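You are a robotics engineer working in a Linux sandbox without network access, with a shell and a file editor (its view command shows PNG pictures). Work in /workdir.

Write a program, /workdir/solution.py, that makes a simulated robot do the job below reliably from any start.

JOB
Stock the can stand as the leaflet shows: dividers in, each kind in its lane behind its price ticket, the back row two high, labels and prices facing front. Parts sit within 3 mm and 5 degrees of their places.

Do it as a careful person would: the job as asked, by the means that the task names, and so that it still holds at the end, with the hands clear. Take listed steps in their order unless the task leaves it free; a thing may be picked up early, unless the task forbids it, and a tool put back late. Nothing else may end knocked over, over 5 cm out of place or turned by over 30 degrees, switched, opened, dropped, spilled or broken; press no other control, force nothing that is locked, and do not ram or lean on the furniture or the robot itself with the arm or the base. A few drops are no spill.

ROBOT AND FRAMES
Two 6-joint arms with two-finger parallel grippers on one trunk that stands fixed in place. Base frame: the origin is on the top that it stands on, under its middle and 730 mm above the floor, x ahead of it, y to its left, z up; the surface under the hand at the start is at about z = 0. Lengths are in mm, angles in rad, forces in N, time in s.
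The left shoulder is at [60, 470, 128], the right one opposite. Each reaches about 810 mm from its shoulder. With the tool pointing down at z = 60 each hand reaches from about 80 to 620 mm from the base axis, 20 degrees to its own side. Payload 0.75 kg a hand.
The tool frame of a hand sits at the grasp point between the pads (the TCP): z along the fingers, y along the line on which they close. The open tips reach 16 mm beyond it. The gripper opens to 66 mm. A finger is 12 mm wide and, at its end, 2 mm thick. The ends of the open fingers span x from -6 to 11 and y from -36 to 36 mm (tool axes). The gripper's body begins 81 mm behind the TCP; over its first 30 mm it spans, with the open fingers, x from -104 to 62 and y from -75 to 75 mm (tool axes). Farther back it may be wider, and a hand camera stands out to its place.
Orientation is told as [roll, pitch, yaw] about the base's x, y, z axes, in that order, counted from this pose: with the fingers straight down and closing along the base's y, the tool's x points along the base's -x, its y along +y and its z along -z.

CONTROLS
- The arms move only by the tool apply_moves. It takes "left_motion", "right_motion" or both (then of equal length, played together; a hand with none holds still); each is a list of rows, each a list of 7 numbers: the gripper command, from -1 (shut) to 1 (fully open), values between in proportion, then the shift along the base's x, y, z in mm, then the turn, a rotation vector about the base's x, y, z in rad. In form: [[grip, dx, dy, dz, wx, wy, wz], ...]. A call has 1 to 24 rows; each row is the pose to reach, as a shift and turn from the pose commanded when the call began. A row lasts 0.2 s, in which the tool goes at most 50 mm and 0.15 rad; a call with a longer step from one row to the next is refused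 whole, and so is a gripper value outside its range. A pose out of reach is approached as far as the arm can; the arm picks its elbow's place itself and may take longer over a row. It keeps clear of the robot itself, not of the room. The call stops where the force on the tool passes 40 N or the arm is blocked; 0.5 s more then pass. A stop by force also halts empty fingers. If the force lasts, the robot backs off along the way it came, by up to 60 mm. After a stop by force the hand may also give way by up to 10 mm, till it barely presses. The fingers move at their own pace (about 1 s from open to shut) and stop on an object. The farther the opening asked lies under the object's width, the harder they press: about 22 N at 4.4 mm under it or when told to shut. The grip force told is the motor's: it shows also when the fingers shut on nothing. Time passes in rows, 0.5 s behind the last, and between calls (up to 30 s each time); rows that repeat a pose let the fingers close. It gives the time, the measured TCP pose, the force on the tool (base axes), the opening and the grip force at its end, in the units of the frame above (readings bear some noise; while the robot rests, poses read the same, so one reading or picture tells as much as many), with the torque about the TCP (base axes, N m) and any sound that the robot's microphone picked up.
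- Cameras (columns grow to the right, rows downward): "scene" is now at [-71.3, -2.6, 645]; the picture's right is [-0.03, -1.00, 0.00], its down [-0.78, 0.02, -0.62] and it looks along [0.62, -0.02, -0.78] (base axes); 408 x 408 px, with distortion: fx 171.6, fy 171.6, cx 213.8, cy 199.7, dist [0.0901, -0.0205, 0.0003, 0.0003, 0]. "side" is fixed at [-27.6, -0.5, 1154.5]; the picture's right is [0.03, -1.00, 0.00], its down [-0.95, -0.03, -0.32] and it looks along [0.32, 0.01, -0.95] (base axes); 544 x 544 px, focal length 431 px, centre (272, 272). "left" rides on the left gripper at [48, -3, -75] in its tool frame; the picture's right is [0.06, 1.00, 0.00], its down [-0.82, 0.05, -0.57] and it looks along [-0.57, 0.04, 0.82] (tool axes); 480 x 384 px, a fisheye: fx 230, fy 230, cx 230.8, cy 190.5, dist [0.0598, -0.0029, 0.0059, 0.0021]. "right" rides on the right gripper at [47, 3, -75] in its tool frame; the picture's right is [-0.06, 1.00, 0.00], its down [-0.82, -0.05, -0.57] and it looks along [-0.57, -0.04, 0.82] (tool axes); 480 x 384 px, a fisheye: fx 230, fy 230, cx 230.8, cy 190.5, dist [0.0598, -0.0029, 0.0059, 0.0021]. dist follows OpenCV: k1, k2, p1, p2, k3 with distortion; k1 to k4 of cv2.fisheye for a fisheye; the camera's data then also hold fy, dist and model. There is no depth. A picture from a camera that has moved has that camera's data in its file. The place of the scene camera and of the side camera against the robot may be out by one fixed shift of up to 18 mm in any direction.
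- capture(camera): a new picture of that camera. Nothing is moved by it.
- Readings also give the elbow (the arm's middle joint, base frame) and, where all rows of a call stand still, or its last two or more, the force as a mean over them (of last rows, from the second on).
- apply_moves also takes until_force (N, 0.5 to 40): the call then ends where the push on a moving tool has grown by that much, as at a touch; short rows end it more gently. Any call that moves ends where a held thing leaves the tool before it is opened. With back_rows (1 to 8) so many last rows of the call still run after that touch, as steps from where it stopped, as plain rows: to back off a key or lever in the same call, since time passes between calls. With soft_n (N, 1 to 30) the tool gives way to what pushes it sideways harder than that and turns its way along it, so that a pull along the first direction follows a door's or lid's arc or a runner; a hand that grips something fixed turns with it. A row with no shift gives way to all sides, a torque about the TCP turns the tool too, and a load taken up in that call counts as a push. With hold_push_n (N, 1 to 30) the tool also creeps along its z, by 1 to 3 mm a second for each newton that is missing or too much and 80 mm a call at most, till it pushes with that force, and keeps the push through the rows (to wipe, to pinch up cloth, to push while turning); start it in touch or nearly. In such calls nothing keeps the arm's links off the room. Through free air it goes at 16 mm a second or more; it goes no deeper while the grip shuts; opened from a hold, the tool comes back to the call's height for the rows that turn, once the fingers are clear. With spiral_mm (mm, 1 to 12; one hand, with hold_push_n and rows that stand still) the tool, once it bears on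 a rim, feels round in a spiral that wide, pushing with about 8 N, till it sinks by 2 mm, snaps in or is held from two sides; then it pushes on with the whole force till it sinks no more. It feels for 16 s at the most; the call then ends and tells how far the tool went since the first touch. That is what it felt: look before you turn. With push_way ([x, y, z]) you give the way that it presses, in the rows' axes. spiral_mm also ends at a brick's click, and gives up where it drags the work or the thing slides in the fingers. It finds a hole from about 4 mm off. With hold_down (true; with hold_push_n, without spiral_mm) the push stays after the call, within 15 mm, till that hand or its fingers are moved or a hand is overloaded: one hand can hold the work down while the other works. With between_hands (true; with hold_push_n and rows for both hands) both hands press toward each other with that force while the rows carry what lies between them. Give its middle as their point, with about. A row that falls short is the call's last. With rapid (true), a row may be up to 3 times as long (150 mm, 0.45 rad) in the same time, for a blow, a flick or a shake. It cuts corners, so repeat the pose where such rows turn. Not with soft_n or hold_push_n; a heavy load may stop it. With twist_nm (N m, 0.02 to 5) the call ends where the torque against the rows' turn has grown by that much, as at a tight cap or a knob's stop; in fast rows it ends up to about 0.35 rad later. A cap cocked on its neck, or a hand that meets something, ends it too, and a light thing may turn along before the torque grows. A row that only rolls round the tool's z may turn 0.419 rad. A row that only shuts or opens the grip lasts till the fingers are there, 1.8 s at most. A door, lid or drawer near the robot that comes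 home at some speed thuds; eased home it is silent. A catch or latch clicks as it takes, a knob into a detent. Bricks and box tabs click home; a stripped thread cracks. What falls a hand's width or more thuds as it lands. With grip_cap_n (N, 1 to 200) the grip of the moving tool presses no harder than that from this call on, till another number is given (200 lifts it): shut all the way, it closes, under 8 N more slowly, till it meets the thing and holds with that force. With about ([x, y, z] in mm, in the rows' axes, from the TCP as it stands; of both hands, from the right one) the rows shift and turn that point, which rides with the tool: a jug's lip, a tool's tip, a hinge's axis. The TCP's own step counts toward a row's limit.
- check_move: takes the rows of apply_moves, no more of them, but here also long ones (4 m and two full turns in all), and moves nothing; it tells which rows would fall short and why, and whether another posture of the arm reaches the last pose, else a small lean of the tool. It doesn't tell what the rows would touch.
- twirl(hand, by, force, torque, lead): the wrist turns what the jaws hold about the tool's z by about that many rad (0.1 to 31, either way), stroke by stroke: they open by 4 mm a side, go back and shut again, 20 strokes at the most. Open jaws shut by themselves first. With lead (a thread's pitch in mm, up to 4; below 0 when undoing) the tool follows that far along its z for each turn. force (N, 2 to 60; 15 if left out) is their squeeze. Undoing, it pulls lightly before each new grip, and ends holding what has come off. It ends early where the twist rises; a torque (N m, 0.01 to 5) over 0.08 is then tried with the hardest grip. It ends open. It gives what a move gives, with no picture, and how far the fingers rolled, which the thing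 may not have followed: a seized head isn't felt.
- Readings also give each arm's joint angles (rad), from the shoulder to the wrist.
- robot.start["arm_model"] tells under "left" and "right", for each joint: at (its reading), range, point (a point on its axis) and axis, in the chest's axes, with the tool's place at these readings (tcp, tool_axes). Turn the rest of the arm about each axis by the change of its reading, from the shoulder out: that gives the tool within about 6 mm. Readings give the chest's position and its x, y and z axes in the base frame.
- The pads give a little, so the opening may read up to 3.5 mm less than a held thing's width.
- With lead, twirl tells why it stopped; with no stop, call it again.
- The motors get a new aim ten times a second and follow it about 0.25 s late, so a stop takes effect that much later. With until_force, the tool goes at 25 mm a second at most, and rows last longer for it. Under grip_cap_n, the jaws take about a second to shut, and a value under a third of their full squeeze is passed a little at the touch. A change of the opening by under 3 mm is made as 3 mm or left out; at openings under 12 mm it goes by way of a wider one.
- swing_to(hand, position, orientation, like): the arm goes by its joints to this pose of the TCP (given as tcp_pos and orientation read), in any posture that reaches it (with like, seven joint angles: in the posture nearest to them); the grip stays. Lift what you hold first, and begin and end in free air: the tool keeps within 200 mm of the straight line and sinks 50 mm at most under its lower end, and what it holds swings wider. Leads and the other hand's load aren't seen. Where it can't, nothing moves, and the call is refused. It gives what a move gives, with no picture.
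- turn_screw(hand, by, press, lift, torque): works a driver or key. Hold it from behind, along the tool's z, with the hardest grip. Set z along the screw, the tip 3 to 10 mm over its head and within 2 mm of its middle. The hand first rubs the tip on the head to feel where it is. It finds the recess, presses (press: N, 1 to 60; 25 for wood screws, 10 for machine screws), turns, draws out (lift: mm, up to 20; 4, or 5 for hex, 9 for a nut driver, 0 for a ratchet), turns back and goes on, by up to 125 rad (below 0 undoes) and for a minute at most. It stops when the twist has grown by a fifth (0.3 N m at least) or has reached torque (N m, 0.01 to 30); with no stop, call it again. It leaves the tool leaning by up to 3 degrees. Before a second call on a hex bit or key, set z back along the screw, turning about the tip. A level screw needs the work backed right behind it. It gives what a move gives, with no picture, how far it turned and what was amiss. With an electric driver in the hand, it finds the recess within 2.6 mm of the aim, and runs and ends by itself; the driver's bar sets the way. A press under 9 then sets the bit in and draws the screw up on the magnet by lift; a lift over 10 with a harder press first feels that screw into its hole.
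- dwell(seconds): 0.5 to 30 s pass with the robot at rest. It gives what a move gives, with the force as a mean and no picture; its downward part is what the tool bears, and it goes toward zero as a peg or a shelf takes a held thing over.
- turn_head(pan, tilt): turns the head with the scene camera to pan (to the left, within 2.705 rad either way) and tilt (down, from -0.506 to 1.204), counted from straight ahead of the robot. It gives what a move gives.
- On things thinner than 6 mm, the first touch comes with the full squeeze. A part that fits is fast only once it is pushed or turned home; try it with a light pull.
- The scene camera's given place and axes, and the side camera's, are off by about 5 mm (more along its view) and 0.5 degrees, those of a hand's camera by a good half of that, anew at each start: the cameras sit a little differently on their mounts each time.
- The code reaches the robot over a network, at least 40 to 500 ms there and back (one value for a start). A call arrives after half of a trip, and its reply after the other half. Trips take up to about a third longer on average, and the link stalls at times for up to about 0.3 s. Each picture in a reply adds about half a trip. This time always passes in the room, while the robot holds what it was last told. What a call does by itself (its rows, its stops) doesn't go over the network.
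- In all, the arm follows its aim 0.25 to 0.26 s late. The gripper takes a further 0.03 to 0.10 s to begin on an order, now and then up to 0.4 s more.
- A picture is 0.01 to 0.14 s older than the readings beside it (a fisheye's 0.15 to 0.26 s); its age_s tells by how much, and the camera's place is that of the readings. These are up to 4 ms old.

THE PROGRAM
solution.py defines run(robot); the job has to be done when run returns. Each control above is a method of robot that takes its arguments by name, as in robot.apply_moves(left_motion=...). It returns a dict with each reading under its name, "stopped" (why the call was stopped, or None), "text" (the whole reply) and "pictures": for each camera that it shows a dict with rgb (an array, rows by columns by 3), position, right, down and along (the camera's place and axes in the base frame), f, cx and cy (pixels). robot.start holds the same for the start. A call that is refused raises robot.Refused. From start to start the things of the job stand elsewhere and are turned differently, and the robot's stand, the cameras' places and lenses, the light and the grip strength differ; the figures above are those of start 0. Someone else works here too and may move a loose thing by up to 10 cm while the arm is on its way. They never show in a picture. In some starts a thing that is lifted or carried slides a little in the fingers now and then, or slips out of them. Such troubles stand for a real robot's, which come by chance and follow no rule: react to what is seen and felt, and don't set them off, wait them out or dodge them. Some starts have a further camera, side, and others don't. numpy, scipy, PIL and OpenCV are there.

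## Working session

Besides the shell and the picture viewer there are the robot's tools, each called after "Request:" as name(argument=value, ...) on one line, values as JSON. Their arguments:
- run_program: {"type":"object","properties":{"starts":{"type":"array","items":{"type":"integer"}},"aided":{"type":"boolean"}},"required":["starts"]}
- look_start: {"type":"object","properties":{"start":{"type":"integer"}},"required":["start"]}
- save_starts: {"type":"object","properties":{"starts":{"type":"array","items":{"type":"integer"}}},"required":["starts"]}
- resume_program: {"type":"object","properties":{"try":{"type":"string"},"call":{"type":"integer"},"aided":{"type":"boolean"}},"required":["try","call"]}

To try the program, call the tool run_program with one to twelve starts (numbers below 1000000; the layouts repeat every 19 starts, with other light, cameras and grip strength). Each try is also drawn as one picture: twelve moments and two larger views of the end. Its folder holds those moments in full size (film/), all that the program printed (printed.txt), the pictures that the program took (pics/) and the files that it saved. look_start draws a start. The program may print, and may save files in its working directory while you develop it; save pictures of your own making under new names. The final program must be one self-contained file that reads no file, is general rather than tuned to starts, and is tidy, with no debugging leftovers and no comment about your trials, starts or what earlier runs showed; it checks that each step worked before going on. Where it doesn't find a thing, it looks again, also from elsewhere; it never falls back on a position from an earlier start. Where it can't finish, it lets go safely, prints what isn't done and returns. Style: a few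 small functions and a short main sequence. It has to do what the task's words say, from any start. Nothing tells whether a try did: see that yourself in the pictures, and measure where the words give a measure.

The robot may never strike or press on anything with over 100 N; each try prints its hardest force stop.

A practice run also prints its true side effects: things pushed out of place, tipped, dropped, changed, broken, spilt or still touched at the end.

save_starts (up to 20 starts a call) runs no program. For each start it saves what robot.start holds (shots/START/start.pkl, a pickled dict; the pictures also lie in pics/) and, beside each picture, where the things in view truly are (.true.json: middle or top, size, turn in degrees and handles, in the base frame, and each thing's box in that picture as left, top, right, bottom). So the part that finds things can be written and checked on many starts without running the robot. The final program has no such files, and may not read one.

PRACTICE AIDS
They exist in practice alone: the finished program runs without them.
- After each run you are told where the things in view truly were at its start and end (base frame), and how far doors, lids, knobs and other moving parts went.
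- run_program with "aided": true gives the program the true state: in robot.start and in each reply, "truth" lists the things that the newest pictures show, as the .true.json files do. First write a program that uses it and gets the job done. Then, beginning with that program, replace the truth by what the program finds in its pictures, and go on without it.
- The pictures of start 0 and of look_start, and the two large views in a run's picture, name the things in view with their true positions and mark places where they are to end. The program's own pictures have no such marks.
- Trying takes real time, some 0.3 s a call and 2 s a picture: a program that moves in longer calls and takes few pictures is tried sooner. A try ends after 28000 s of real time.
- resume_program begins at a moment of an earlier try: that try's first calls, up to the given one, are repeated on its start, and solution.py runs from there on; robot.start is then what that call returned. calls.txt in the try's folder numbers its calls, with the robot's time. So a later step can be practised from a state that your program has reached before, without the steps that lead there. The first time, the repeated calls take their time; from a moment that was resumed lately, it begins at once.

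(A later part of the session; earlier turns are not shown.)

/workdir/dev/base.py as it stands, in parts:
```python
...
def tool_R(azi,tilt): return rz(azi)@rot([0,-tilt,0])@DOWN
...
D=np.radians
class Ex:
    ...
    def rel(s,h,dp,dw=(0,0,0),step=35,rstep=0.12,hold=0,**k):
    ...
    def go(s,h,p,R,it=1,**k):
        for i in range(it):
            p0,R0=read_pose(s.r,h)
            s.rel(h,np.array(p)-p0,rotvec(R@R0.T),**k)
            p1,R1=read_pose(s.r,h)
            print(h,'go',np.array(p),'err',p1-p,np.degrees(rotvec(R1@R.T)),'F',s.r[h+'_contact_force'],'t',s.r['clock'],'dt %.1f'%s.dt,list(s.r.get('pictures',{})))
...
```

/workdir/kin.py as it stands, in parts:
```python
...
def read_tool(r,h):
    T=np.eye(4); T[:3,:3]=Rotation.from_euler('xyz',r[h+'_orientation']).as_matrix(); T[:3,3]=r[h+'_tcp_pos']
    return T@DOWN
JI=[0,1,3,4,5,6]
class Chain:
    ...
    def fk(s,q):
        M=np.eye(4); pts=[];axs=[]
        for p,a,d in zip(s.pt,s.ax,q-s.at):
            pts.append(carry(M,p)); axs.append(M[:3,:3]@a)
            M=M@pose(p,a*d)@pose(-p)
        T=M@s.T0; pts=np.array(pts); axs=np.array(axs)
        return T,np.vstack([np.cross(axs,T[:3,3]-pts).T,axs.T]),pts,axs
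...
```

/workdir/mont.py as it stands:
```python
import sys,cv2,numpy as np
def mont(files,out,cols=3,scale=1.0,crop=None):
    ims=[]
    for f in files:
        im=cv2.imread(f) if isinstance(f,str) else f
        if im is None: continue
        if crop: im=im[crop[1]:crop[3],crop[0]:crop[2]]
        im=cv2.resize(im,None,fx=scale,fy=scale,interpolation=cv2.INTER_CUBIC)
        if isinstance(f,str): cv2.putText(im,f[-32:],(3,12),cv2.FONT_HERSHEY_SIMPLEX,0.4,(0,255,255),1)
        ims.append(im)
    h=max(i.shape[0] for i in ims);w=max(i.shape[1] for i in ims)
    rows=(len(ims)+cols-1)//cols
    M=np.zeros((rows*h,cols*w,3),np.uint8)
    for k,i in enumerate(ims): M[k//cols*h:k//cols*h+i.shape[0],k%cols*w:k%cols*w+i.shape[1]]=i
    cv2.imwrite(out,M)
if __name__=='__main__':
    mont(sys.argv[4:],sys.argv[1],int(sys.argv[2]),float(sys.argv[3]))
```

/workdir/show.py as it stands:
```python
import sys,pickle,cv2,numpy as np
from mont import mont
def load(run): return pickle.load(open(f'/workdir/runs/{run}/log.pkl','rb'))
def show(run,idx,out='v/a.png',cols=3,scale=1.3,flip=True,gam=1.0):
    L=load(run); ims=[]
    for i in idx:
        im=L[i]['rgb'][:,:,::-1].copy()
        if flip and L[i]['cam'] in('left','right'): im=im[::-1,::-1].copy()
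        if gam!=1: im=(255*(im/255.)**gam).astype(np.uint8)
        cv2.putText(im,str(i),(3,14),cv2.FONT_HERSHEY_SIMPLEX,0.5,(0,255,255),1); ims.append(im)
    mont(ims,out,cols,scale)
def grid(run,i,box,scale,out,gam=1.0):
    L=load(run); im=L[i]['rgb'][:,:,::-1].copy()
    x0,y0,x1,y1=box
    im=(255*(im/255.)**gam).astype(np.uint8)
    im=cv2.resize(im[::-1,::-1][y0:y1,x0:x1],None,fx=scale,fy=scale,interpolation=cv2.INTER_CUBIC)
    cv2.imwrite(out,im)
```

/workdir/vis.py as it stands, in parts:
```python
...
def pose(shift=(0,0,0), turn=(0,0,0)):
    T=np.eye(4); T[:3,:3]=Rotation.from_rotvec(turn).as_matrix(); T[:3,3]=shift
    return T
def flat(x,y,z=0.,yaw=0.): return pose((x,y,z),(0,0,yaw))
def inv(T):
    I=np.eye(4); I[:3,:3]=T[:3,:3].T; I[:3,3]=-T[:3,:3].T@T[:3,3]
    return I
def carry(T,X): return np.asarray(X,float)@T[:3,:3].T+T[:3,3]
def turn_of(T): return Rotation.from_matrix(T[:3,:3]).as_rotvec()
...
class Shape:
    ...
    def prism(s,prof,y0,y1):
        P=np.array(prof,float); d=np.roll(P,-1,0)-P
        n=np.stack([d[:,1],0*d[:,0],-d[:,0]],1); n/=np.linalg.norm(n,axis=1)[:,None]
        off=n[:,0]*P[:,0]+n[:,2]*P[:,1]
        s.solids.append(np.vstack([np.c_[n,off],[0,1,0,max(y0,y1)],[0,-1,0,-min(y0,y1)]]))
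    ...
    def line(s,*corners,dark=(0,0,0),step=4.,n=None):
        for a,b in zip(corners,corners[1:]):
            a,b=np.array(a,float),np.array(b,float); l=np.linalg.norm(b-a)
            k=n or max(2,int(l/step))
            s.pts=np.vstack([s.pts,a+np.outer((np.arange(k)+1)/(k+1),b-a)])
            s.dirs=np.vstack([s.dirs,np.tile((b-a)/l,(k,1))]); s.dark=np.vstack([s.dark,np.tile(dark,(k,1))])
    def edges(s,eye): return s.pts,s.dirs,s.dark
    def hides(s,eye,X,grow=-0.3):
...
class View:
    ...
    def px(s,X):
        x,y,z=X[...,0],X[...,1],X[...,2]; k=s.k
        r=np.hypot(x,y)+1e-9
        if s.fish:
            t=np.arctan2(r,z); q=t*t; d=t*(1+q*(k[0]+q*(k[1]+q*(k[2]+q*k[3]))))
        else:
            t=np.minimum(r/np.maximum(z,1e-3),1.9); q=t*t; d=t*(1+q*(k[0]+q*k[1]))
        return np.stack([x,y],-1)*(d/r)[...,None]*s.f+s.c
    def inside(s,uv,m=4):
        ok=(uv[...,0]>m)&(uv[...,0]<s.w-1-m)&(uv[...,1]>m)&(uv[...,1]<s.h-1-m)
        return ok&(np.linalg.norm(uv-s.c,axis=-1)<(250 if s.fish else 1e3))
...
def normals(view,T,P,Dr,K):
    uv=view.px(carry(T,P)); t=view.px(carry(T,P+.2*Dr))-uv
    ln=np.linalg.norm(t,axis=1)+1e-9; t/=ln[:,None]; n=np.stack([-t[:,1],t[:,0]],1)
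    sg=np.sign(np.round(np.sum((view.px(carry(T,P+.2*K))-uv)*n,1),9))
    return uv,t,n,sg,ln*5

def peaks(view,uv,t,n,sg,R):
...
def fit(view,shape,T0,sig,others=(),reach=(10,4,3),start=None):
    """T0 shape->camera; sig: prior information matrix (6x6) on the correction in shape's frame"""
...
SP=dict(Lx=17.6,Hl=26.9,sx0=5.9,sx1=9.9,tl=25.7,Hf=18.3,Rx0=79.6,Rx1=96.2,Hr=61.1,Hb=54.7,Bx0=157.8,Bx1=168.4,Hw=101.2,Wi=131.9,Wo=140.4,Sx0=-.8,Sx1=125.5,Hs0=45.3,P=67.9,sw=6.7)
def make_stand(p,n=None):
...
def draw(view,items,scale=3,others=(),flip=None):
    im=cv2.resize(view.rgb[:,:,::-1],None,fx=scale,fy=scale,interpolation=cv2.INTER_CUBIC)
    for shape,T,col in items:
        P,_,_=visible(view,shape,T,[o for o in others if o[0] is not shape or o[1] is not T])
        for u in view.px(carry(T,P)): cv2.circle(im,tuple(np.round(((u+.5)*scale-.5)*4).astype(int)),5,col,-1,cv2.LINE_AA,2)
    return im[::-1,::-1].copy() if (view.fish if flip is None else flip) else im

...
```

```bash
cd /workdir; cat > pba.py <<'E'
from kin import *
def pba(make,par,free,items,psig=(20,20,20,.1,.1,.1),reach=(4,3,2,2),parsig=10,verbose=True):
    """items: list of dict(view,T (shape->camera),others,group(optional: shared camera correction),arg). refines par[free] and poses"""
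    par=dict(par); p0=dict(par); groups={}
    for j,it in enumerate(items): it.setdefault('group',('own',j)); groups.setdefault(it['group'],len(groups))
    n=len(free); N=n+6*len(groups); acc=np.zeros(N)
    for R in reach:
        A=np.zeros((N,N)); b=np.zeros(N); ss=[]; cache={}
        for it in items:
            v,T=it['view'],it['T']; arg=it.get('arg',()); eye=inv(T)[:3,3]
            if arg not in cache: cache[arg]=(make(par,*arg),[make({**par,k:par[k]+.1},*arg) for k in free])
            S,Sd=cache[arg]
            P,Dr,K=S.edges(eye); ok=v.inside(v.px(carry(T,P)))&~S.hides(eye,P)
            for o,To,g in it.get('others',()):
                I=inv(To); ok&=~o.hides(I[:3,3],carry(I@T,P),g)
            if ok.sum()<5: continue
            uv,t,nn,sg,sc=normals(v,T,P[ok],Dr[ok],K[ok]); at,w=peaks(v,uv,t,nn,sg,R)
            r=w*np.exp(-.5*(at/(R/2.5))**2); k=r.argmax(1); y=at[np.arange(len(k)),k]; W=r.max(1)
            J=np.zeros((len(y),N))
            for i,s in enumerate(Sd): J[:,i]=np.sum((v.px(carry(T,s.edges(eye)[0][ok]))-uv)*nn,1)/.1
            g=n+6*groups[it['group']]
            for i,e in enumerate(np.diag([.1]*3+[1e-3]*3)): J[:,g+i]=np.sum((v.px(carry(pose(e[:3],e[3:])@T,P[ok]))-uv)*nn,1)/e.sum()
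            A+=J.T@(J*W[:,None]); b+=J.T@(W*y); ss.append([np.sum(W*y*y),W.sum()])
        info=np.r_[np.full(n,1/parsig**2),np.tile(1/np.square(psig),len(groups))]
        d=np.linalg.solve(A+np.diag(info),b-info*acc); acc+=d
        for i,k in enumerate(free): par[k]+=d[i]
        for it in items:
            g=n+6*groups[it['group']]; it['T']=pose(d[g:g+3],d[g+3:g+6])@it['T']
        ss=np.sum(ss,0)
    sd=np.sqrt(np.diag(np.linalg.inv(A+np.diag(info))))
    if verbose: print('rms %.2f'%np.sqrt(ss[0]/ss[1]),' '.join(f'{k}={par[k]:.2f}({sd[i]:.2f})' for i,k in enumerate(free)))
    return par,{g:acc[n+6*i:n+6*i+6] for g,i in groups.items()}
E
cat > t5.py <<'E'
from pba import *
from show import load
from mont import mont
FP=dict(xn=6.3,xf=-4.3,zt=15,yt=-.3,xb=-28.7,yb=7.2,yo=1.5,xo=16.2,yo2=24)
def fingers(p,op):
    g=type('P',(),p); S=Shape()
    for s in(-1,1):
        f=lambda x,y,z:(x,s*(y+op/2),z)
        S.line(f(g.xn,g.yt,g.zt),f(g.xf,g.yt,g.zt),n=6)
        S.line(f(g.xf,g.yt,g.zt),f(g.xb,g.yb,-53.7),n=25)
        S.line(f(g.xn,g.yo,g.zt),f(g.xn*.25+g.xo*.75,g.yo*.25+g.yo2*.75,g.zt*.25-38*.75),n=25)
    return S
items=[]
for k in(1,8,11,14):
    L=load(f'004_start{k}')
    for h,i0 in(('left',0),('right',23)):
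        v=View(L[i0]); M=inv(read_tool(L[i0]['reading'],h))@v.told
        T,q,_,_=fit(v,fingers(FP,66),inv(M),[3,3,3,.005,.005,.005],reach=(14,8,4,3))
        print(k,h,'%.2f'%q,inv(T)[:3,3]-M[:3,3])
        for i in(0,1,2): items.append(dict(view=View(L[i0+i]),T=T,group=(k,h),arg=(L[i0+i]['reading'][h+'_opening'],),M=M))
par,g=pba(fingers,FP,['xn','xf','yt','xb','yb','yo','xo','yo2'],items,psig=(3,3,3,.005,.005,.005),reach=(6,4,3,2,2))
for it in items[::3]: print(it['group'],inv(it['T'])[:3,3]-it['M'][:3,3],np.degrees(turn_of(inv(it['T'])@inv(it['M']))))
mont([draw(it['view'],[(fingers(par,*it['arg']),it['T'],(0,0,255))],2)[:560] for it in items[2::6]],'v/a.png',2,.8)
E
python3 t5.py
```

```text
1 left 0.65 [-4.04 -0.2   2.66]
1 right 0.68 [ 0.08 -1.58 -0.66]
8 left 0.70 [-0.18 -1.19 -5.37]
8 right 0.69 [-1.09 -3.1  -5.39]
11 left 0.68 [-1.47  3.08  2.44]
11 right 0.23 [-1.41  0.23 -0.36]
14 left 0.31 [-4.23 -1.61  2.46]
14 right 0.63 [-2.07  3.32 -1.27]
rms 0.24 xn=5.87(1.08) xf=-3.66(1.06) yt=-0.11(0.08) xb=-28.91(1.09) yb=6.91(0.13) yo=2.31(0.74) xo=16.71(1.09) yo2=24.89(0.97)
(1, 'left') [-4.01 -0.21  2.86] [-0.13  0.04 -0.03]
(1, 'right') [ 0.25 -1.2  -0.65] [0.25 0.09 0.08]
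(8, 'left') [ 0.14 -1.33 -5.39] [-0.16 -0.1   0.11]
(8, 'right') [-0.71 -3.14 -5.46] [-0.26 -0.1   0.2 ]
(11, 'left') [-1.12  2.74  2.48] [-0.14 -0.1  -0.08]
(11, 'right') [-1.97  1.71  1.27] [-0.25 -0.09  0.68]
(14, 'left') [-5.16 -1.75 -1.83] [-0.01 -0.13 -0.04]
(14, 'right') [-1.88  3.28 -1.38] [-0.03  0.08  0.06]
```

View /workdir/v/a.png

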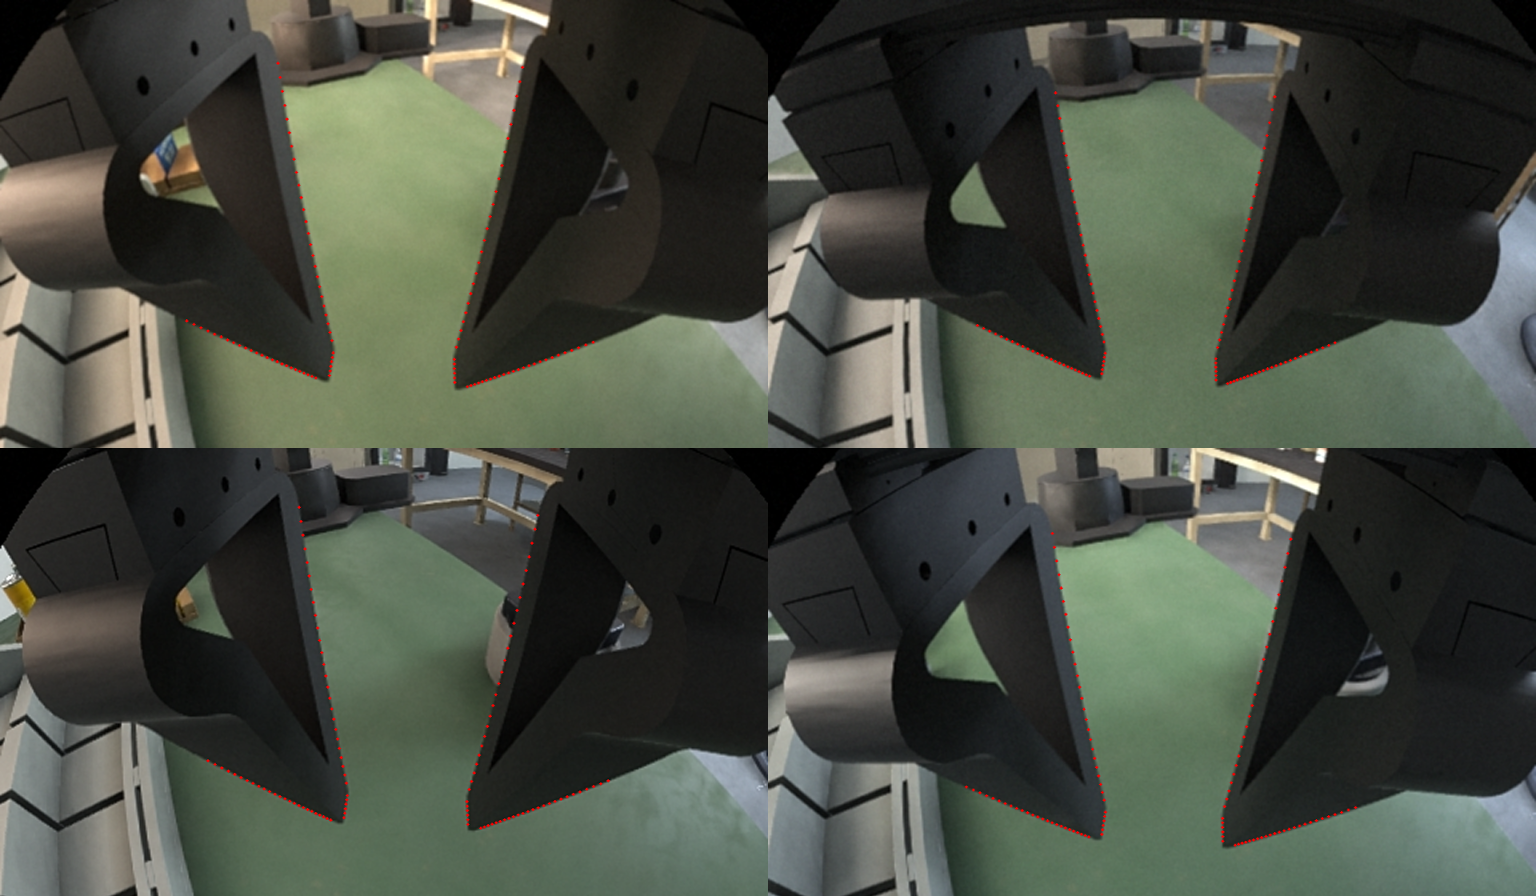

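```bash
cd /workdir
python3 -c "
from show import *
L=load('004_start1');M=load('004_start14')
mont([p['rgb'][::-1,::-1,::-1].copy() for p in (L[44],L[45],L[20],L[21],M[45],M[22])],'v/a.png',3,1.35)"
```

```text
(no output)
```

View /workdir/v/a.png

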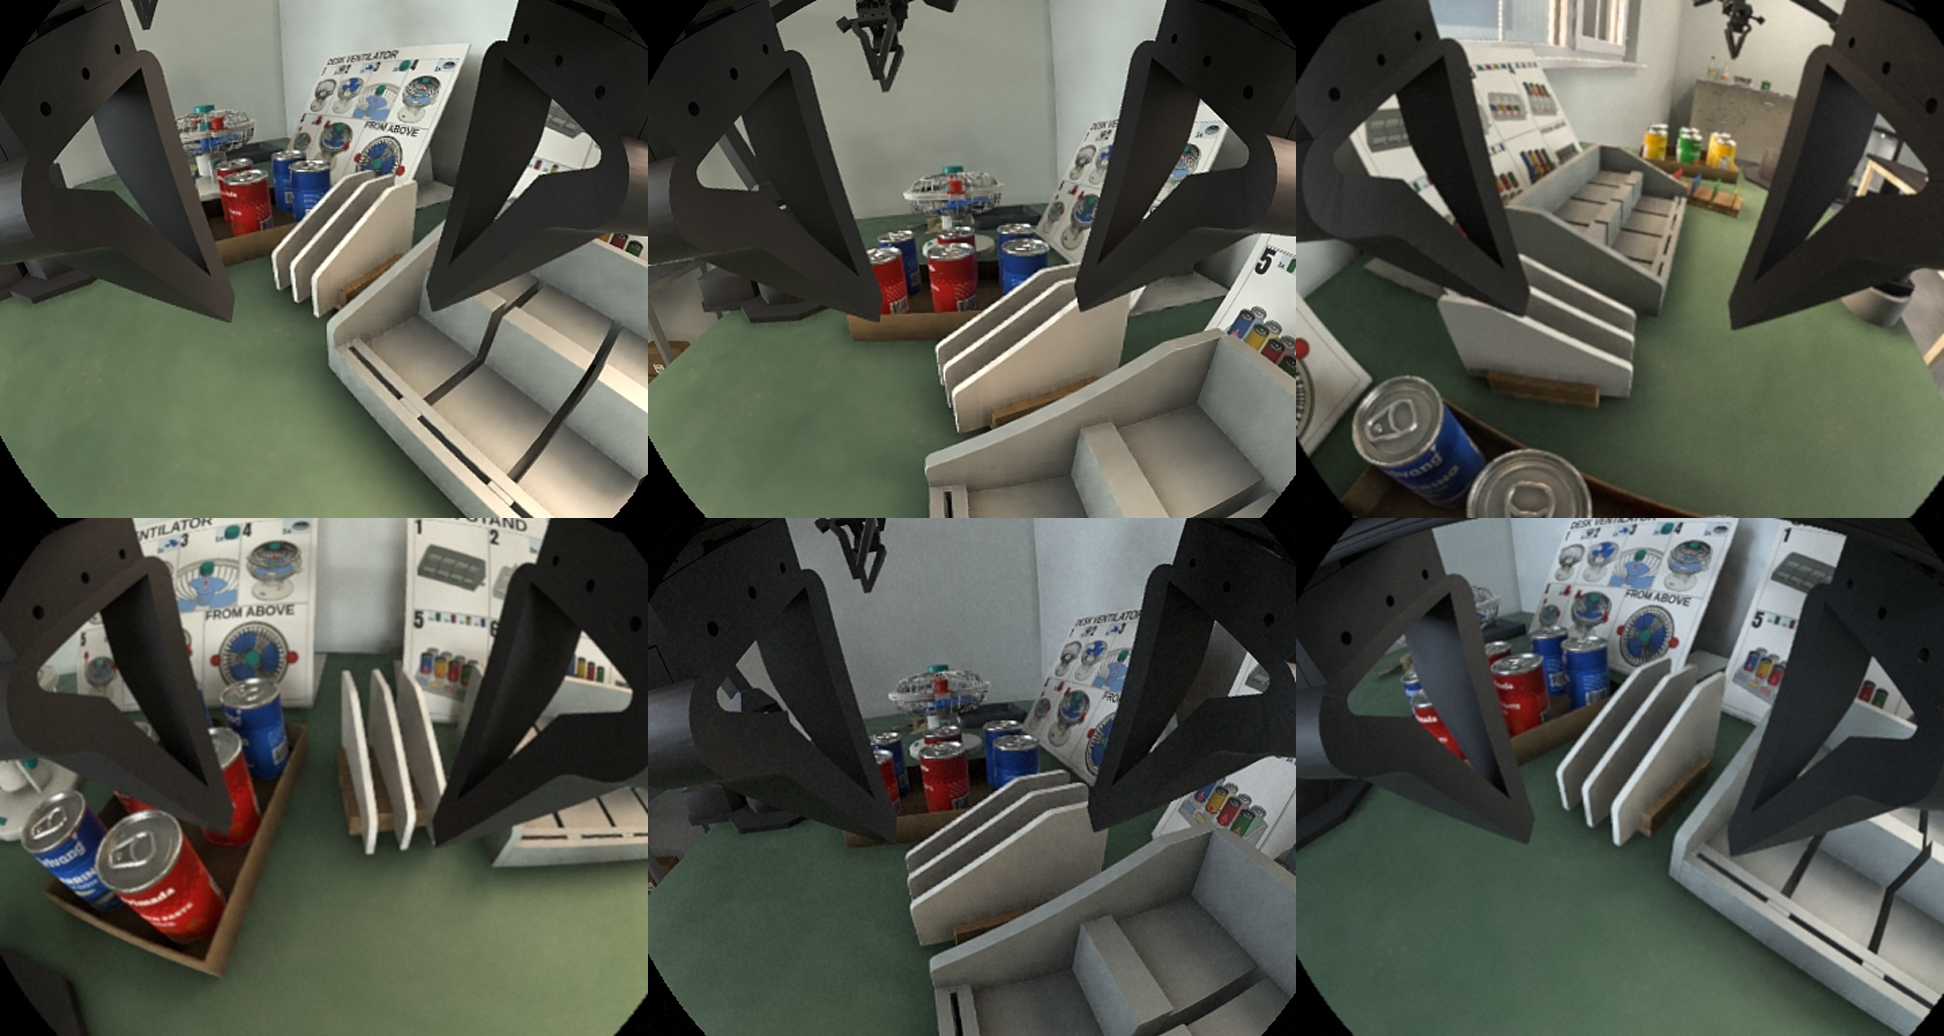

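```bash
cd /workdir; cat >> vis.py <<'E'

from scipy.spatial import ConvexHull
def hull(P):
    E=np.unique(np.round(ConvexHull(np.array(P,float)).equations,6),axis=0); E[:,3]*=-1; return E
def make_fingers(op):
    S=Shape()
    for s in(-1,1):
        f=lambda P:np.array(P,float)*[1,s,1]+[0,s*op/2,0]
        S.solids.append(hull(f([(5.9,0,15),(-3.7,0,15),(5.9,2.3,15),(-3.7,2.3,15),(16.5,6.5,-38),(16.7,25,-38),(-29,7,-54),(-29,30,-54),(10,7,-54),(10,30,-54)])))
        S.solids.append(hull(f([(x,y,z) for y in(6.5,33) for x,z in((16,-38),(24,-44),(26,-52),(22,-62),(18,-85),(-30,-85),(-30,-54))])))
        S.line(*f([(-28.9,6.9,-53.7),(-3.7,-.1,15)]),step=2); S.line(*f([(-3.7,-.1,15),(5.9,-.1,15)]),step=1); S.line(*f([(5.9,2.3,15),(14,19.25,-24.75)]),step=1.5)
    return S
class Bare(Shape):
    def hides(s,eye,X,grow=-.3): return Shape.hides(s,eye,X,grow) if grow>0 else np.zeros(len(X),bool)
def mount(view,M,op):
    F=make_fingers(op); F.__class__=Bare
    fits=[fit(view,F,inv(M),[3,3,3,.005,.005,.005],reach=(10,5,3),start=inv(pose((x,y,z))@M)) for x in(-4,0,4) for y in(-3,0,3) for z in(-4,0,4)]
    T,q,_,_=max(fits,key=lambda f:f[1]); return inv(T),q
DP=dict(h0=42,xk=35,l=70,t=3,top=90)
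def make_divider(p,n=None):
    g=type('P',(),p); S=Shape(); prof=[(-g.l,0),(g.l,0),(g.l,g.top),(g.xk,g.top),(-g.l,g.h0)]
    S.prism(prof,-g.t,g.t)
    for y in(-g.t,g.t): S.line(*[(x,y,z) for x,z in prof+prof[:1]],n=n)
    for x,z in prof[:3]: S.line((x,-g.t,z),(x,g.t,z),n=2)
    return S
E
cat > t6.py <<'E'
from pba import *
from show import load
from mont import mont
import pickle
res=pickle.load(open('kinfits.pkl','rb')); items=[]; S=make_stand(SP); mounts={}
for k in(1,8,11,14):
    L=load(f'004_start{k}')
    for h,i0 in(('left',0),('right',23)):
        v=View(L[i0]); M0=inv(read_tool(L[i0]['reading'],h))@v.told; M,q=mount(v,M0,66); mounts[k,h]=M; print(k,h,'%.2f'%q,M[:3,3]-M0[:3,3])
        for i,p in enumerate(L):
            if p['cam']==h and p['tag']=='kin':
                v=View(p); oth=[(make_fingers(66),inv(M),2.)]
                T,q,H,_=fit(v,S,res[k,i][0],[20,20,20,.1,.1,.1],oth,reach=(8,4,3))
                if q>.45: items.append(dict(view=v,T=T,others=oth,k=k,i=i,h=h,M=M))
                else: print('drop',k,i,q)
SP['P']=68
par,_=pba(lambda p:make_stand(p,12),SP,[k for k in SP if k!='P'],items,reach=(3,3,2,2))
S=make_stand(par)
for it in items: it['T'],it['q'],it['H'],_=fit(it['view'],S,it['T'],[20,20,20,.1,.1,.1],it['others'],reach=(3,2))
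pickle.dump([{k:v for k,v in it.items() if k not in('view','others')} for it in items],open('kinfits2.pkl','wb'))
mont([draw(it['view'],[(S,it['T'],(0,0,255))],2,it['others']) for it in items[5:30:12]],'v/a.png',2,.9)
E
python3 t6.py
```

```text
1 left 0.92 [-3.86 -0.19  2.63]
1 right 0.88 [ 0.32 -1.48 -0.73]
8 left 0.90 [ 0.13 -1.29 -5.45]
drop 8 15 0.38782037922761686
8 right 0.90 [-0.77 -3.13 -5.52]
drop 8 43 0.3658959484785291
11 left 0.91 [-1.07  2.69  2.38]
11 right 0.86 [-5.82  2.38  2.97]
14 left 0.91 [-5.21 -2.   -2.14]
14 right 0.87 [-1.8   3.28 -1.34]
drop 14 34 0.4048964402140235
drop 14 38 0.2946184694567025
drop 14 43 0.16375141724982273
rms 0.26 Lx=20.27(0.03) Hl=26.99(0.09) sx0=8.38(0.03) sx1=11.99(0.03) tl=25.81(0.05) Hf=17.36(0.10) Rx0=82.19(0.03) Rx1=100.03(0.04) Hr=60.46(0.10) Hb=52.76(0.11) Bx0=162.14(0.05) Bx1=174.37(0.07) Hw=99.79(0.11) Wi=132.32(0.03) Wo=141.58(0.03) Sx0=0.29(0.03) Sx1=129.13(0.21) Hs0=45.45(0.12) sw=6.65(0.02)
```

```bash
cd /workdir; sed -i 's/^SP=dict.*/SP=dict(Lx=20.27,Hl=27,sx0=8.38,sx1=11.99,tl=25.8,Hf=17.36,Rx0=82.2,Rx1=100.03,Hr=60.46,Hb=52.76,Bx0=162.14,Bx1=174.37,Hw=99.8,Wi=132.32,Wo=141.58,Sx0=.29,Sx1=129.1,Hs0=45.45,P=68,sw=6.65)/' vis.py; cat > t7.py <<'E'
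from kin import *
from show import load
import pickle,sys
from scipy.optimize import least_squares
I=pickle.load(open('kinfits2.pkl','rb')); st=pickle.load(open('stands.pkl','rb'))
def lever(pts,axs,T):
    coms=[(pts[1]+pts[2])/2,(pts[2]+pts[4])/2,(pts[4]+T[:3,3])/2]; ms=[.9,.8,.9]; first=[1,2,4]
    out=np.zeros(6)
    for j in range(6):
        for c,m,f in zip(coms,ms,[1,3,5]):
            if j<=f: out[j]+=np.cross(c-pts[j],[0,0,-9.81*m])@axs[j]/1000
    return out
for mode in('joints','joints+sag','joints+sag+base','joints+sag+base+scale'):
  print(mode)
  for k in(1,8,11,14):
    L=load(f'004_start{k}'); D=[]
    for it in I:
        if it['k']!=k: continue
        p=L[it['i']]; h=it['h']; c=Chain(L[0]['start'],h); q=np.array(p['reading'][h+'_joint angles'])[JI]; F,J,pts,axs=c.fk(q)
        v=View(p); M0=inv(read_tool(L[0 if h=='left' else 23]['reading'],h))@View(L[0 if h=='left' else 23]).told
        D.append((h=='right',v.told@inv(M0),J,lever(pts,axs,F),it['M'],inv(it['T']),c.pt[0]))
    def res(x,show=False):
        TS=flat(x[0],x[1],0,x[2]); o=[]
        for r,R,J,tau,M,C,b in D:
            a=x[4+24*r:28+24*r]; dq=a[:6].copy()
            if 'sag' in mode: dq+=a[6:12]*tau
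            d=J@dq; T=pose(R[:3,3]+d[:3],d[3:])@pose(-R[:3,3])@R
            if 'base' in mode: T=pose(b+a[18:21],a[21:24])@pose(-b)@T
            C=C.copy()
            if 'scale' in mode: C[:3,3]*=1+x[3]
            C=TS@C; P=T@M@pose(a[12:15],a[15:18])
            o.append(np.r_[C[:3,3]-P[:3,3],np.degrees(turn_of(C@inv(P)))])
        o=np.array(o)
        if show: return o
        sg=np.r_[[.05]*6,[.02]*6,[1]*3,[.005]*3,[3]*3,[.01]*3]
        return np.r_[(o/[.5,.5,.5,.12,.12,.12]).ravel(),x[3]/.02,x[4:28]/sg,x[28:]/sg]
    r=least_squares(res,np.r_[st[k,'side'][:2,3],np.zeros(50)],loss='soft_l1',x_scale='jac',max_nfev=15); o=res(r.x,True)
    print(k,'sd',o.std(0),'stand',r.x[:2],'%.2f scale %.4f'%(np.degrees(r.x[2]),r.x[3]))
    if 'scale' in mode or mode=='joints+sag':
        for a in(r.x[4:28],r.x[28:]): print('   dq',np.degrees(a[:6]),'sag',np.degrees(a[6:12]),'m',a[12:15],'b',a[18:21],np.degrees(a[21:24]))
E
python3 t7.py
```

```text
joints
1 sd [0.7  0.52 0.45 0.14 0.11 0.11] stand [296.   -29.02] -0.12 scale 0.0000
8 sd [1.1  0.43 0.67 0.17 0.16 0.12] stand [297.16 -29.01] 0.09 scale 0.0000
11 sd [0.7  0.58 0.78 0.21 0.14 0.12] stand [295.25 -28.33] 0.12 scale -0.0000
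14 sd [0.79 0.75 0.68 0.17 0.1  0.11] stand [296.1  -33.45] -0.42 scale 0.0000
joints+sag
1 sd [0.69 0.52 0.46 0.13 0.1  0.12] stand [295.85 -28.94] -0.13 scale 0.0000
   dq [ 0.17  0.03  0.04 -0.53  0.    1.11] sag [-0.   -0.01  0.    0.09  0.19  0.  ] m [-0.69 -2.37 -0.7 ] b [-0.  0. -0.] [0. 0. 0.]
   dq [-0.79  0.09 -0.01  1.78  0.5  -0.84] sag [-0.   -0.01  0.02 -0.07 -0.34 -0.  ] m [ 0.14 -2.13 -1.24] b [0. 0. 0.] [0. 0. 0.]
8 sd [1.07 0.42 0.66 0.15 0.16 0.11] stand [296.99 -29.12] 0.09 scale 0.0000
   dq [-1.24 -0.13  0.23  3.36 -0.06  0.36] sag [ 0.   -0.01  0.03 -0.17  0.02  0.  ] m [ 0.19 -2.75 -2.1 ] b [ 0. -0. -0.] [-0.  0. -0.]
   dq [-0.51 -0.29  0.04  1.81 -0.46 -1.21] sag [ 0.   -0.01  0.05  0.1  -0.33 -0.  ] m [-1.2  -2.54 -1.93] b [0. 0. 0.] [0. 0. 0.]
11 sd [0.71 0.5  0.77 0.18 0.14 0.12] stand [295.97 -28.96] 0.06 scale 0.0000
   dq [-0.18  0.26 -0.9   0.02  0.77 -2.08] sag [-0.   -0.03  0.13  0.15  0.03 -0.  ] m [-0.22 -2.23 -0.05] b [ 0. -0. -0.] [0. 0. 0.]
   dq [-1.24 -0.05 -0.75  3.47 -0.43  1.17] sag [-0.   -0.06  0.25  0.19 -0.51 -0.  ] m [ 0.95 -1.89 -1.8 ] b [0. 0. 0.] [0. 0. 0.]
14 sd [1.02 1.18 0.81 0.4  0.28 0.31] stand [298.09 -32.58] -0.01 scale 0.0000
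   dq [-0.45  0.    0.06  1.35 -0.24 -0.09] sag [ 0.   -0.    0.02  0.81 -0.18  0.  ] m [ 1.26 -1.93 -0.68] b [ 0. -0.  0.] [-0.  0. -0.]
   dq [-0.6   0.17  0.07 -1.43  1.19  2.74] sag [ 0.    0.03  0.02 -2.16  1.44 -0.01] m [ 0.63 -0.1  -1.2 ] b [0. 0. 0.] [0. 0. 0.]
joints+sag+base
1 sd [0.69 0.5  0.45 0.13 0.09 0.11] stand [295.78 -28.41] 0.07 scale 0.0000
8 sd [0.77 0.33 0.75 0.14 0.14 0.1 ] stand [297.36 -30.7 ] 0.04 scale 0.0000
11 sd [0.5  0.42 0.61 0.11 0.1  0.1 ] stand [297.53 -26.92] 0.30 scale -0.0000
14 sd [0.52 0.67 0.56 0.14 0.09 0.08] stand [295.51 -30.51] -0.51 scale -0.0000
joints+sag+base+scale
1 sd [0.69 0.36 0.48 0.13 0.09 0.11] stand [295.75 -28.43] 0.08 scale 0.0031
   dq [-0.01  0.03 -0.02 -0.37  0.08  1.01] sag [-0.   -0.   -0.01  0.13  0.05 -0.  ] m [-1.07 -1.97 -1.41] b [-0.8   0.77 -0.41] [ 0.09 -0.19  0.01]
   dq [-0.31  0.01 -0.05  1.77  0.55 -0.69] sag [-0.   -0.   -0.01 -0.51 -0.53 -0.  ] m [ 0.05 -2.2  -1.86] b [ 1.3  -0.54 -0.61] [ 0.01  0.01 -0.31]
8 sd [0.76 0.31 0.77 0.13 0.14 0.1 ] stand [297.36 -30.7 ] 0.04 scale 0.0013
   dq [-0.51  0.06 -0.08  3.27  0.17  0.62] sag [-0.    0.01 -0.04 -0.43 -0.11  0.  ] m [-0.25 -1.93 -2.54] b [ 1.04  1.05 -1.43] [-0.1   0.07  0.49]
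   dq [-0.19 -0.17 -0.25  1.62 -0.23 -1.  ] sag [-0.   -0.01 -0.04 -0.17 -0.66 -0.  ] m [-0.77 -1.73 -2.43] b [-1.03 -3.74 -1.97] [ 0.05  0.33 -0.2 ]
11 sd [0.48 0.35 0.62 0.12 0.1  0.1 ] stand [297.15 -24.36] 0.50 scale 0.0039
   dq [-0.06 -0.09 -0.36 -0.11  0.94 -1.49] sag [ 0.   -0.01 -0.09 -0.21 -0.03 -0.  ] m [-0.   -1.79 -1.02] b [-2.65  4.54 -0.75] [0.22 0.36 0.4 ]
   dq [-0.33 -0.36 -0.3   3.08 -0.03  1.37] sag [ 0.   -0.02 -0.07 -0.38 -0.48  0.  ] m [ 1.06 -1.01 -3.  ] b [ 1.75  1.08 -1.96] [-0.03  0.72 -0.34]
14 sd [0.49 0.69 0.59 0.15 0.1  0.09] stand [295.37 -30.42] -0.52 scale 0.0044
   dq [-0.06  0.04  0.06  1.89 -0.04 -0.42] sag [-0.   -0.01 -0.02 -0.09 -0.12  0.  ] m [ 1.51 -2.57 -1.43] b [ 2.69  4.24 -1.08] [-0.04 -0.27  0.05]
   dq [ 0.05 -0.12 -0.31 -2.56  2.98  4.82] sag [ 0.   -0.03 -0.04 -0.3  -0.04  0.  ] m [ 0.46 -2.59 -3.06] b [ 4.37  1.1  -2.84] [-0.51  0.17  0.22]
```

```bash
cd /workdir
cat > dev/e3.py <<'E'
import sys; sys.path.insert(0,'/workdir')
from kin import *
def run(robot):
    e=Ex(robot); rec=[]
    e.go('right',[250,-450,300],tool_R(0,0))
    c=Chain(robot.start,'left')
    def q(): return np.array(e.r['left_joint angles'])[JI]
    for p,a,t in [((300,300,200),0,0),((380,40,200),0,25),((400,0,240),-45,30)]:
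        e.go('left',p,tool_R(D(a),D(t)))
        qc=q(); rec.append([(qc,e.r)])
        for s in [1]*7+[-1]*12+[1]*9+[0,0]+[-6,.5,.5,4,.3,.3,.3,-5]:
            qn=qc+s*np.array([.003,.005,.005,.004,.004,.004]); A,B=c.fk(qc)[0],c.fk(qn)[0]
            e.rel('left',B[:3,3]-A[:3,3],turn_of(B@inv(A))); qc=qn; rec[-1].append((qc,e.r))
    pickle.dump((robot.start,rec),open('rec.pkl','wb'))
E
cat dev/base.py dev/e3.py > solution.py
```

```text
(no output)
```

Request:
run_program(starts=[1])

```text
start 1: the program crashed; ended at 0 s after 0 calls; force stops 0; side effects: none; picture: runs/005_start1/film.png
truly, at the start (base frame, mm): divider middle [371.0, 228.0, 52.0], turned -79.0 degrees; divider middle [377.0, 201.0, 52.0], turned -79.0 degrees; divider middle [382.0, 173.0, 52.0], turned -79.0 degrees; blue price ticket middle [284.0, -231.0, 27.0], turned -102.0 degrees; yellow price ticket middle [206.0, -214.0, 27.0], turned -102.0 degrees; red price ticket middle [323.0, -239.0, 27.0], turned -102.0 degrees; green price ticket middle [245.0, -223.0, 27.0], turned -102.0 degrees; herring can middle [249.0, 425.0, 48.0], turned -63.0 degrees; pineapple can middle [241.0, -489.0, 48.0], turned -50.0 degrees; tomato paste can middle [322.0, 333.0, 48.0], turned -95.0 degrees; baked beans can middle [323.0, -480.0, 48.0], turned -107.0 degrees; herring can middle [405.0, 324.0, 48.0], turned -145.0 degrees; pineapple can middle [396.0, -388.0, 48.0], turned -96.0 degrees; tomato paste can middle [331.0, 416.0, 48.0], turned -106.0 degrees; baked beans can middle [406.0, -470.0, 48.0], turned -133.0 degrees; herring can middle [414.0, 406.0, 48.0], turned -146.0 degrees
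truly, at the end (base frame, mm): divider middle [371.0, 228.0, 52.0], turned -79.0 degrees; divider middle [377.0, 201.0, 52.0], turned -79.0 degrees; divider middle [382.0, 173.0, 52.0], turned -79.0 degrees; blue price ticket middle [284.0, -231.0, 27.0], turned -102.0 degrees; yellow price ticket middle [206.0, -214.0, 27.0], turned -102.0 degrees; red price ticket middle [323.0, -239.0, 27.0], turned -102.0 degrees; green price ticket middle [245.0, -223.0, 27.0], turned -102.0 degrees; herring can middle [249.0, 425.0, 48.0], turned -63.0 degrees; pineapple can middle [241.0, -489.0, 48.0], turned -50.0 degrees; tomato paste can middle [322.0, 333.0, 48.0], turned -95.0 degrees; baked beans can middle [323.0, -480.0, 48.0], turned -107.0 degrees; herring can middle [405.0, 324.0, 48.0], turned -145.0 degrees; pineapple can middle [396.0, -388.0, 48.0], turned -96.0 degrees; tomato paste can middle [331.0, 416.0, 48.0], turned -106.0 degrees; baked beans can middle [406.0, -470.0, 48.0], turned -133.0 degrees; herring can middle [414.0, 406.0, 48.0], turned -146.0 degrees
Traceback (most recent call last):
  File "solution.py", line 47, in run
    e.go('right',[250,-450,300],tool_R(0,0))
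                                ~~~~~~^^^^^
  File "solution.py", line 8, in tool_R
    def tool_R(azi,tilt): return rz(azi)@rot([0,-tilt,0])@DOWN
                                 ~~~~~~~~~~~~~~~~~~~~~~~~^~~~~
ValueError: matmul: Input operand 1 has a mismatch in its core dimension 0, with gufunc signature (n?,k),(k,m?)->(n?,m?) (size 4 is different from 3)
```

```bash
cd /workdir; sed -i 's/DOWN/DOWN3/g' dev/base.py; cat dev/base.py dev/e3.py > solution.py
```

```text
(no output)
```

Request:
run_program(starts=[1], aided=true)

```text
start 1: the program ran to its end; ended at 139 s after 118 calls; force stops 0; side effects: none; picture: runs/006_start1/film.png
truly, at the start (base frame, mm): divider middle [371.0, 228.0, 52.0], turned -79.0 degrees; divider middle [377.0, 201.0, 52.0], turned -79.0 degrees; divider middle [382.0, 173.0, 52.0], turned -79.0 degrees; blue price ticket middle [284.0, -231.0, 27.0], turned -102.0 degrees; yellow price ticket middle [206.0, -214.0, 27.0], turned -102.0 degrees; red price ticket middle [323.0, -239.0, 27.0], turned -102.0 degrees; green price ticket middle [245.0, -223.0, 27.0], turned -102.0 degrees; herring can middle [249.0, 425.0, 48.0], turned -63.0 degrees; pineapple can middle [241.0, -489.0, 48.0], turned -50.0 degrees; tomato paste can middle [322.0, 333.0, 48.0], turned -95.0 degrees; baked beans can middle [323.0, -480.0, 48.0], turned -107.0 degrees; herring can middle [405.0, 324.0, 48.0], turned -145.0 degrees; pineapple can middle [396.0, -388.0, 48.0], turned -96.0 degrees; tomato paste can middle [331.0, 416.0, 48.0], turned -106.0 degrees; baked beans can middle [406.0, -470.0, 48.0], turned -133.0 degrees; herring can middle [414.0, 406.0, 48.0], turned -146.0 degrees
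truly, at the end (base frame, mm): divider middle [371.0, 228.0, 52.0], turned -79.0 degrees; divider middle [377.0, 201.0, 52.0], turned -79.0 degrees; divider middle [382.0, 173.0, 52.0], turned -79.0 degrees; blue price ticket middle [284.0, -231.0, 27.0], turned -102.0 degrees; yellow price ticket middle [206.0, -214.0, 27.0], turned -102.0 degrees; red price ticket middle [323.0, -239.0, 27.0], turned -102.0 degrees; green price ticket middle [245.0, -223.0, 27.0], turned -102.0 degrees; herring can middle [249.0, 425.0, 48.0], turned -63.0 degrees; pineapple can middle [241.0, -489.0, 48.0], turned -50.0 degrees; tomato paste can middle [322.0, 333.0, 48.0], turned -95.0 degrees; baked beans can middle [323.0, -480.0, 48.0], turned -107.0 degrees; herring can middle [405.0, 324.0, 48.0], turned -145.0 degrees; pineapple can middle [396.0, -388.0, 48.0], turned -96.0 degrees; tomato paste can middle [331.0, 416.0, 48.0], turned -106.0 degrees; baked beans can middle [406.0, -470.0, 48.0], turned -133.0 degrees; herring can middle [414.0, 406.0, 48.0], turned -146.0 degrees
right go [ 250 -450  300] err [ 3.3 -1.4  1.6] [-0.17  0.23 -0.11] F [4.3, -0.8, 3.5] t 1.4 dt 0.7 []
left go [300 300 200] err [-2.1  1.1  4.3] [ 0.   -0.46  0.11] F [1.4, -0.3, 4.3] t 3.5 dt 1.0 []
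left go [380  40 200] err [3.  3.3 2.6] [-0.47 -1.3  -0.85] F [-5.4, 11.3, -5.0] t 49.3 dt 1.3 []
left go [400   0 240] err [2.  0.2 4.2] [-1.05  1.56 -0.17] F [-4.6, 7.2, -4.6] t 95.3 dt 1.1 []
```

```bash
cd /workdir; cat > plot.py <<'E'
import numpy as np,cv2
def plots(series,out,cols=3,w=420,h=260):
    ims=[]
    for title,curves in series:
        im=np.full((h,w,3),255,np.uint8); X=np.concatenate([np.asarray(c[0],float) for c in curves]); Y=np.concatenate([np.asarray(c[1],float) for c in curves])
        x0,x1,y0,y1=X.min(),X.max()+1e-9,Y.min(),Y.max()+1e-9
        for (x,y),col in zip(curves,[(200,0,0),(0,0,220),(0,150,0),(0,150,200),(150,0,150),(100,100,100)]*5):
            P=np.c_[15+(np.asarray(x)-x0)/(x1-x0)*(w-30),h-15-(np.asarray(y)-y0)/(y1-y0)*(h-45)].astype(np.int32)
            cv2.polylines(im,[P],False,col,1,cv2.LINE_AA)
            for p in P: cv2.circle(im,tuple(int(a) for a in p),2,col,-1)
        cv2.putText(im,f'{title} x[{x0:.3g},{x1:.3g}] y[{y0:.3g},{y1:.3g}]',(4,14),cv2.FONT_HERSHEY_SIMPLEX,.45,(0,0,0),1); ims.append(im)
    from mont import mont; mont(ims,out,cols)
E
cat > t8.py <<'E'
from kin import *
from plot import plots
import pickle
start,rec=pickle.load(open('runs/006_start1/rec.pkl','rb')); c=Chain(start,'left'); S=[]
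for R in rec:
    qc=np.array([a for a,r in R]); q=np.array([np.array(r['left_joint angles'])[JI] for a,r in R])
    tau=np.array([c.fk(x)[1].T@np.r_[np.array(r['left_contact_force'])/1000,r['left_torque']] for x,(a,r) in zip(q,R)])
    for j in range(6):
        n=np.arange(len(q)); e=(qc-q)[:,j]; k=np.polyfit(tau[:,j],e,1)
        S.append((f'j{j} K={1/k[0]:.0f} t={np.ptp(tau[:,j])/2:.2f}',[(n,1e3*(qc-qc[0])[:,j]),(n,1e3*(q-qc[0])[:,j]),(n,1e3*e),(n,1e3*np.polyval(k,tau[:,j]))]))
plots(S,'v/a.png',3,560,240)
E
python3 t8.py
```

```text
(no output)
```

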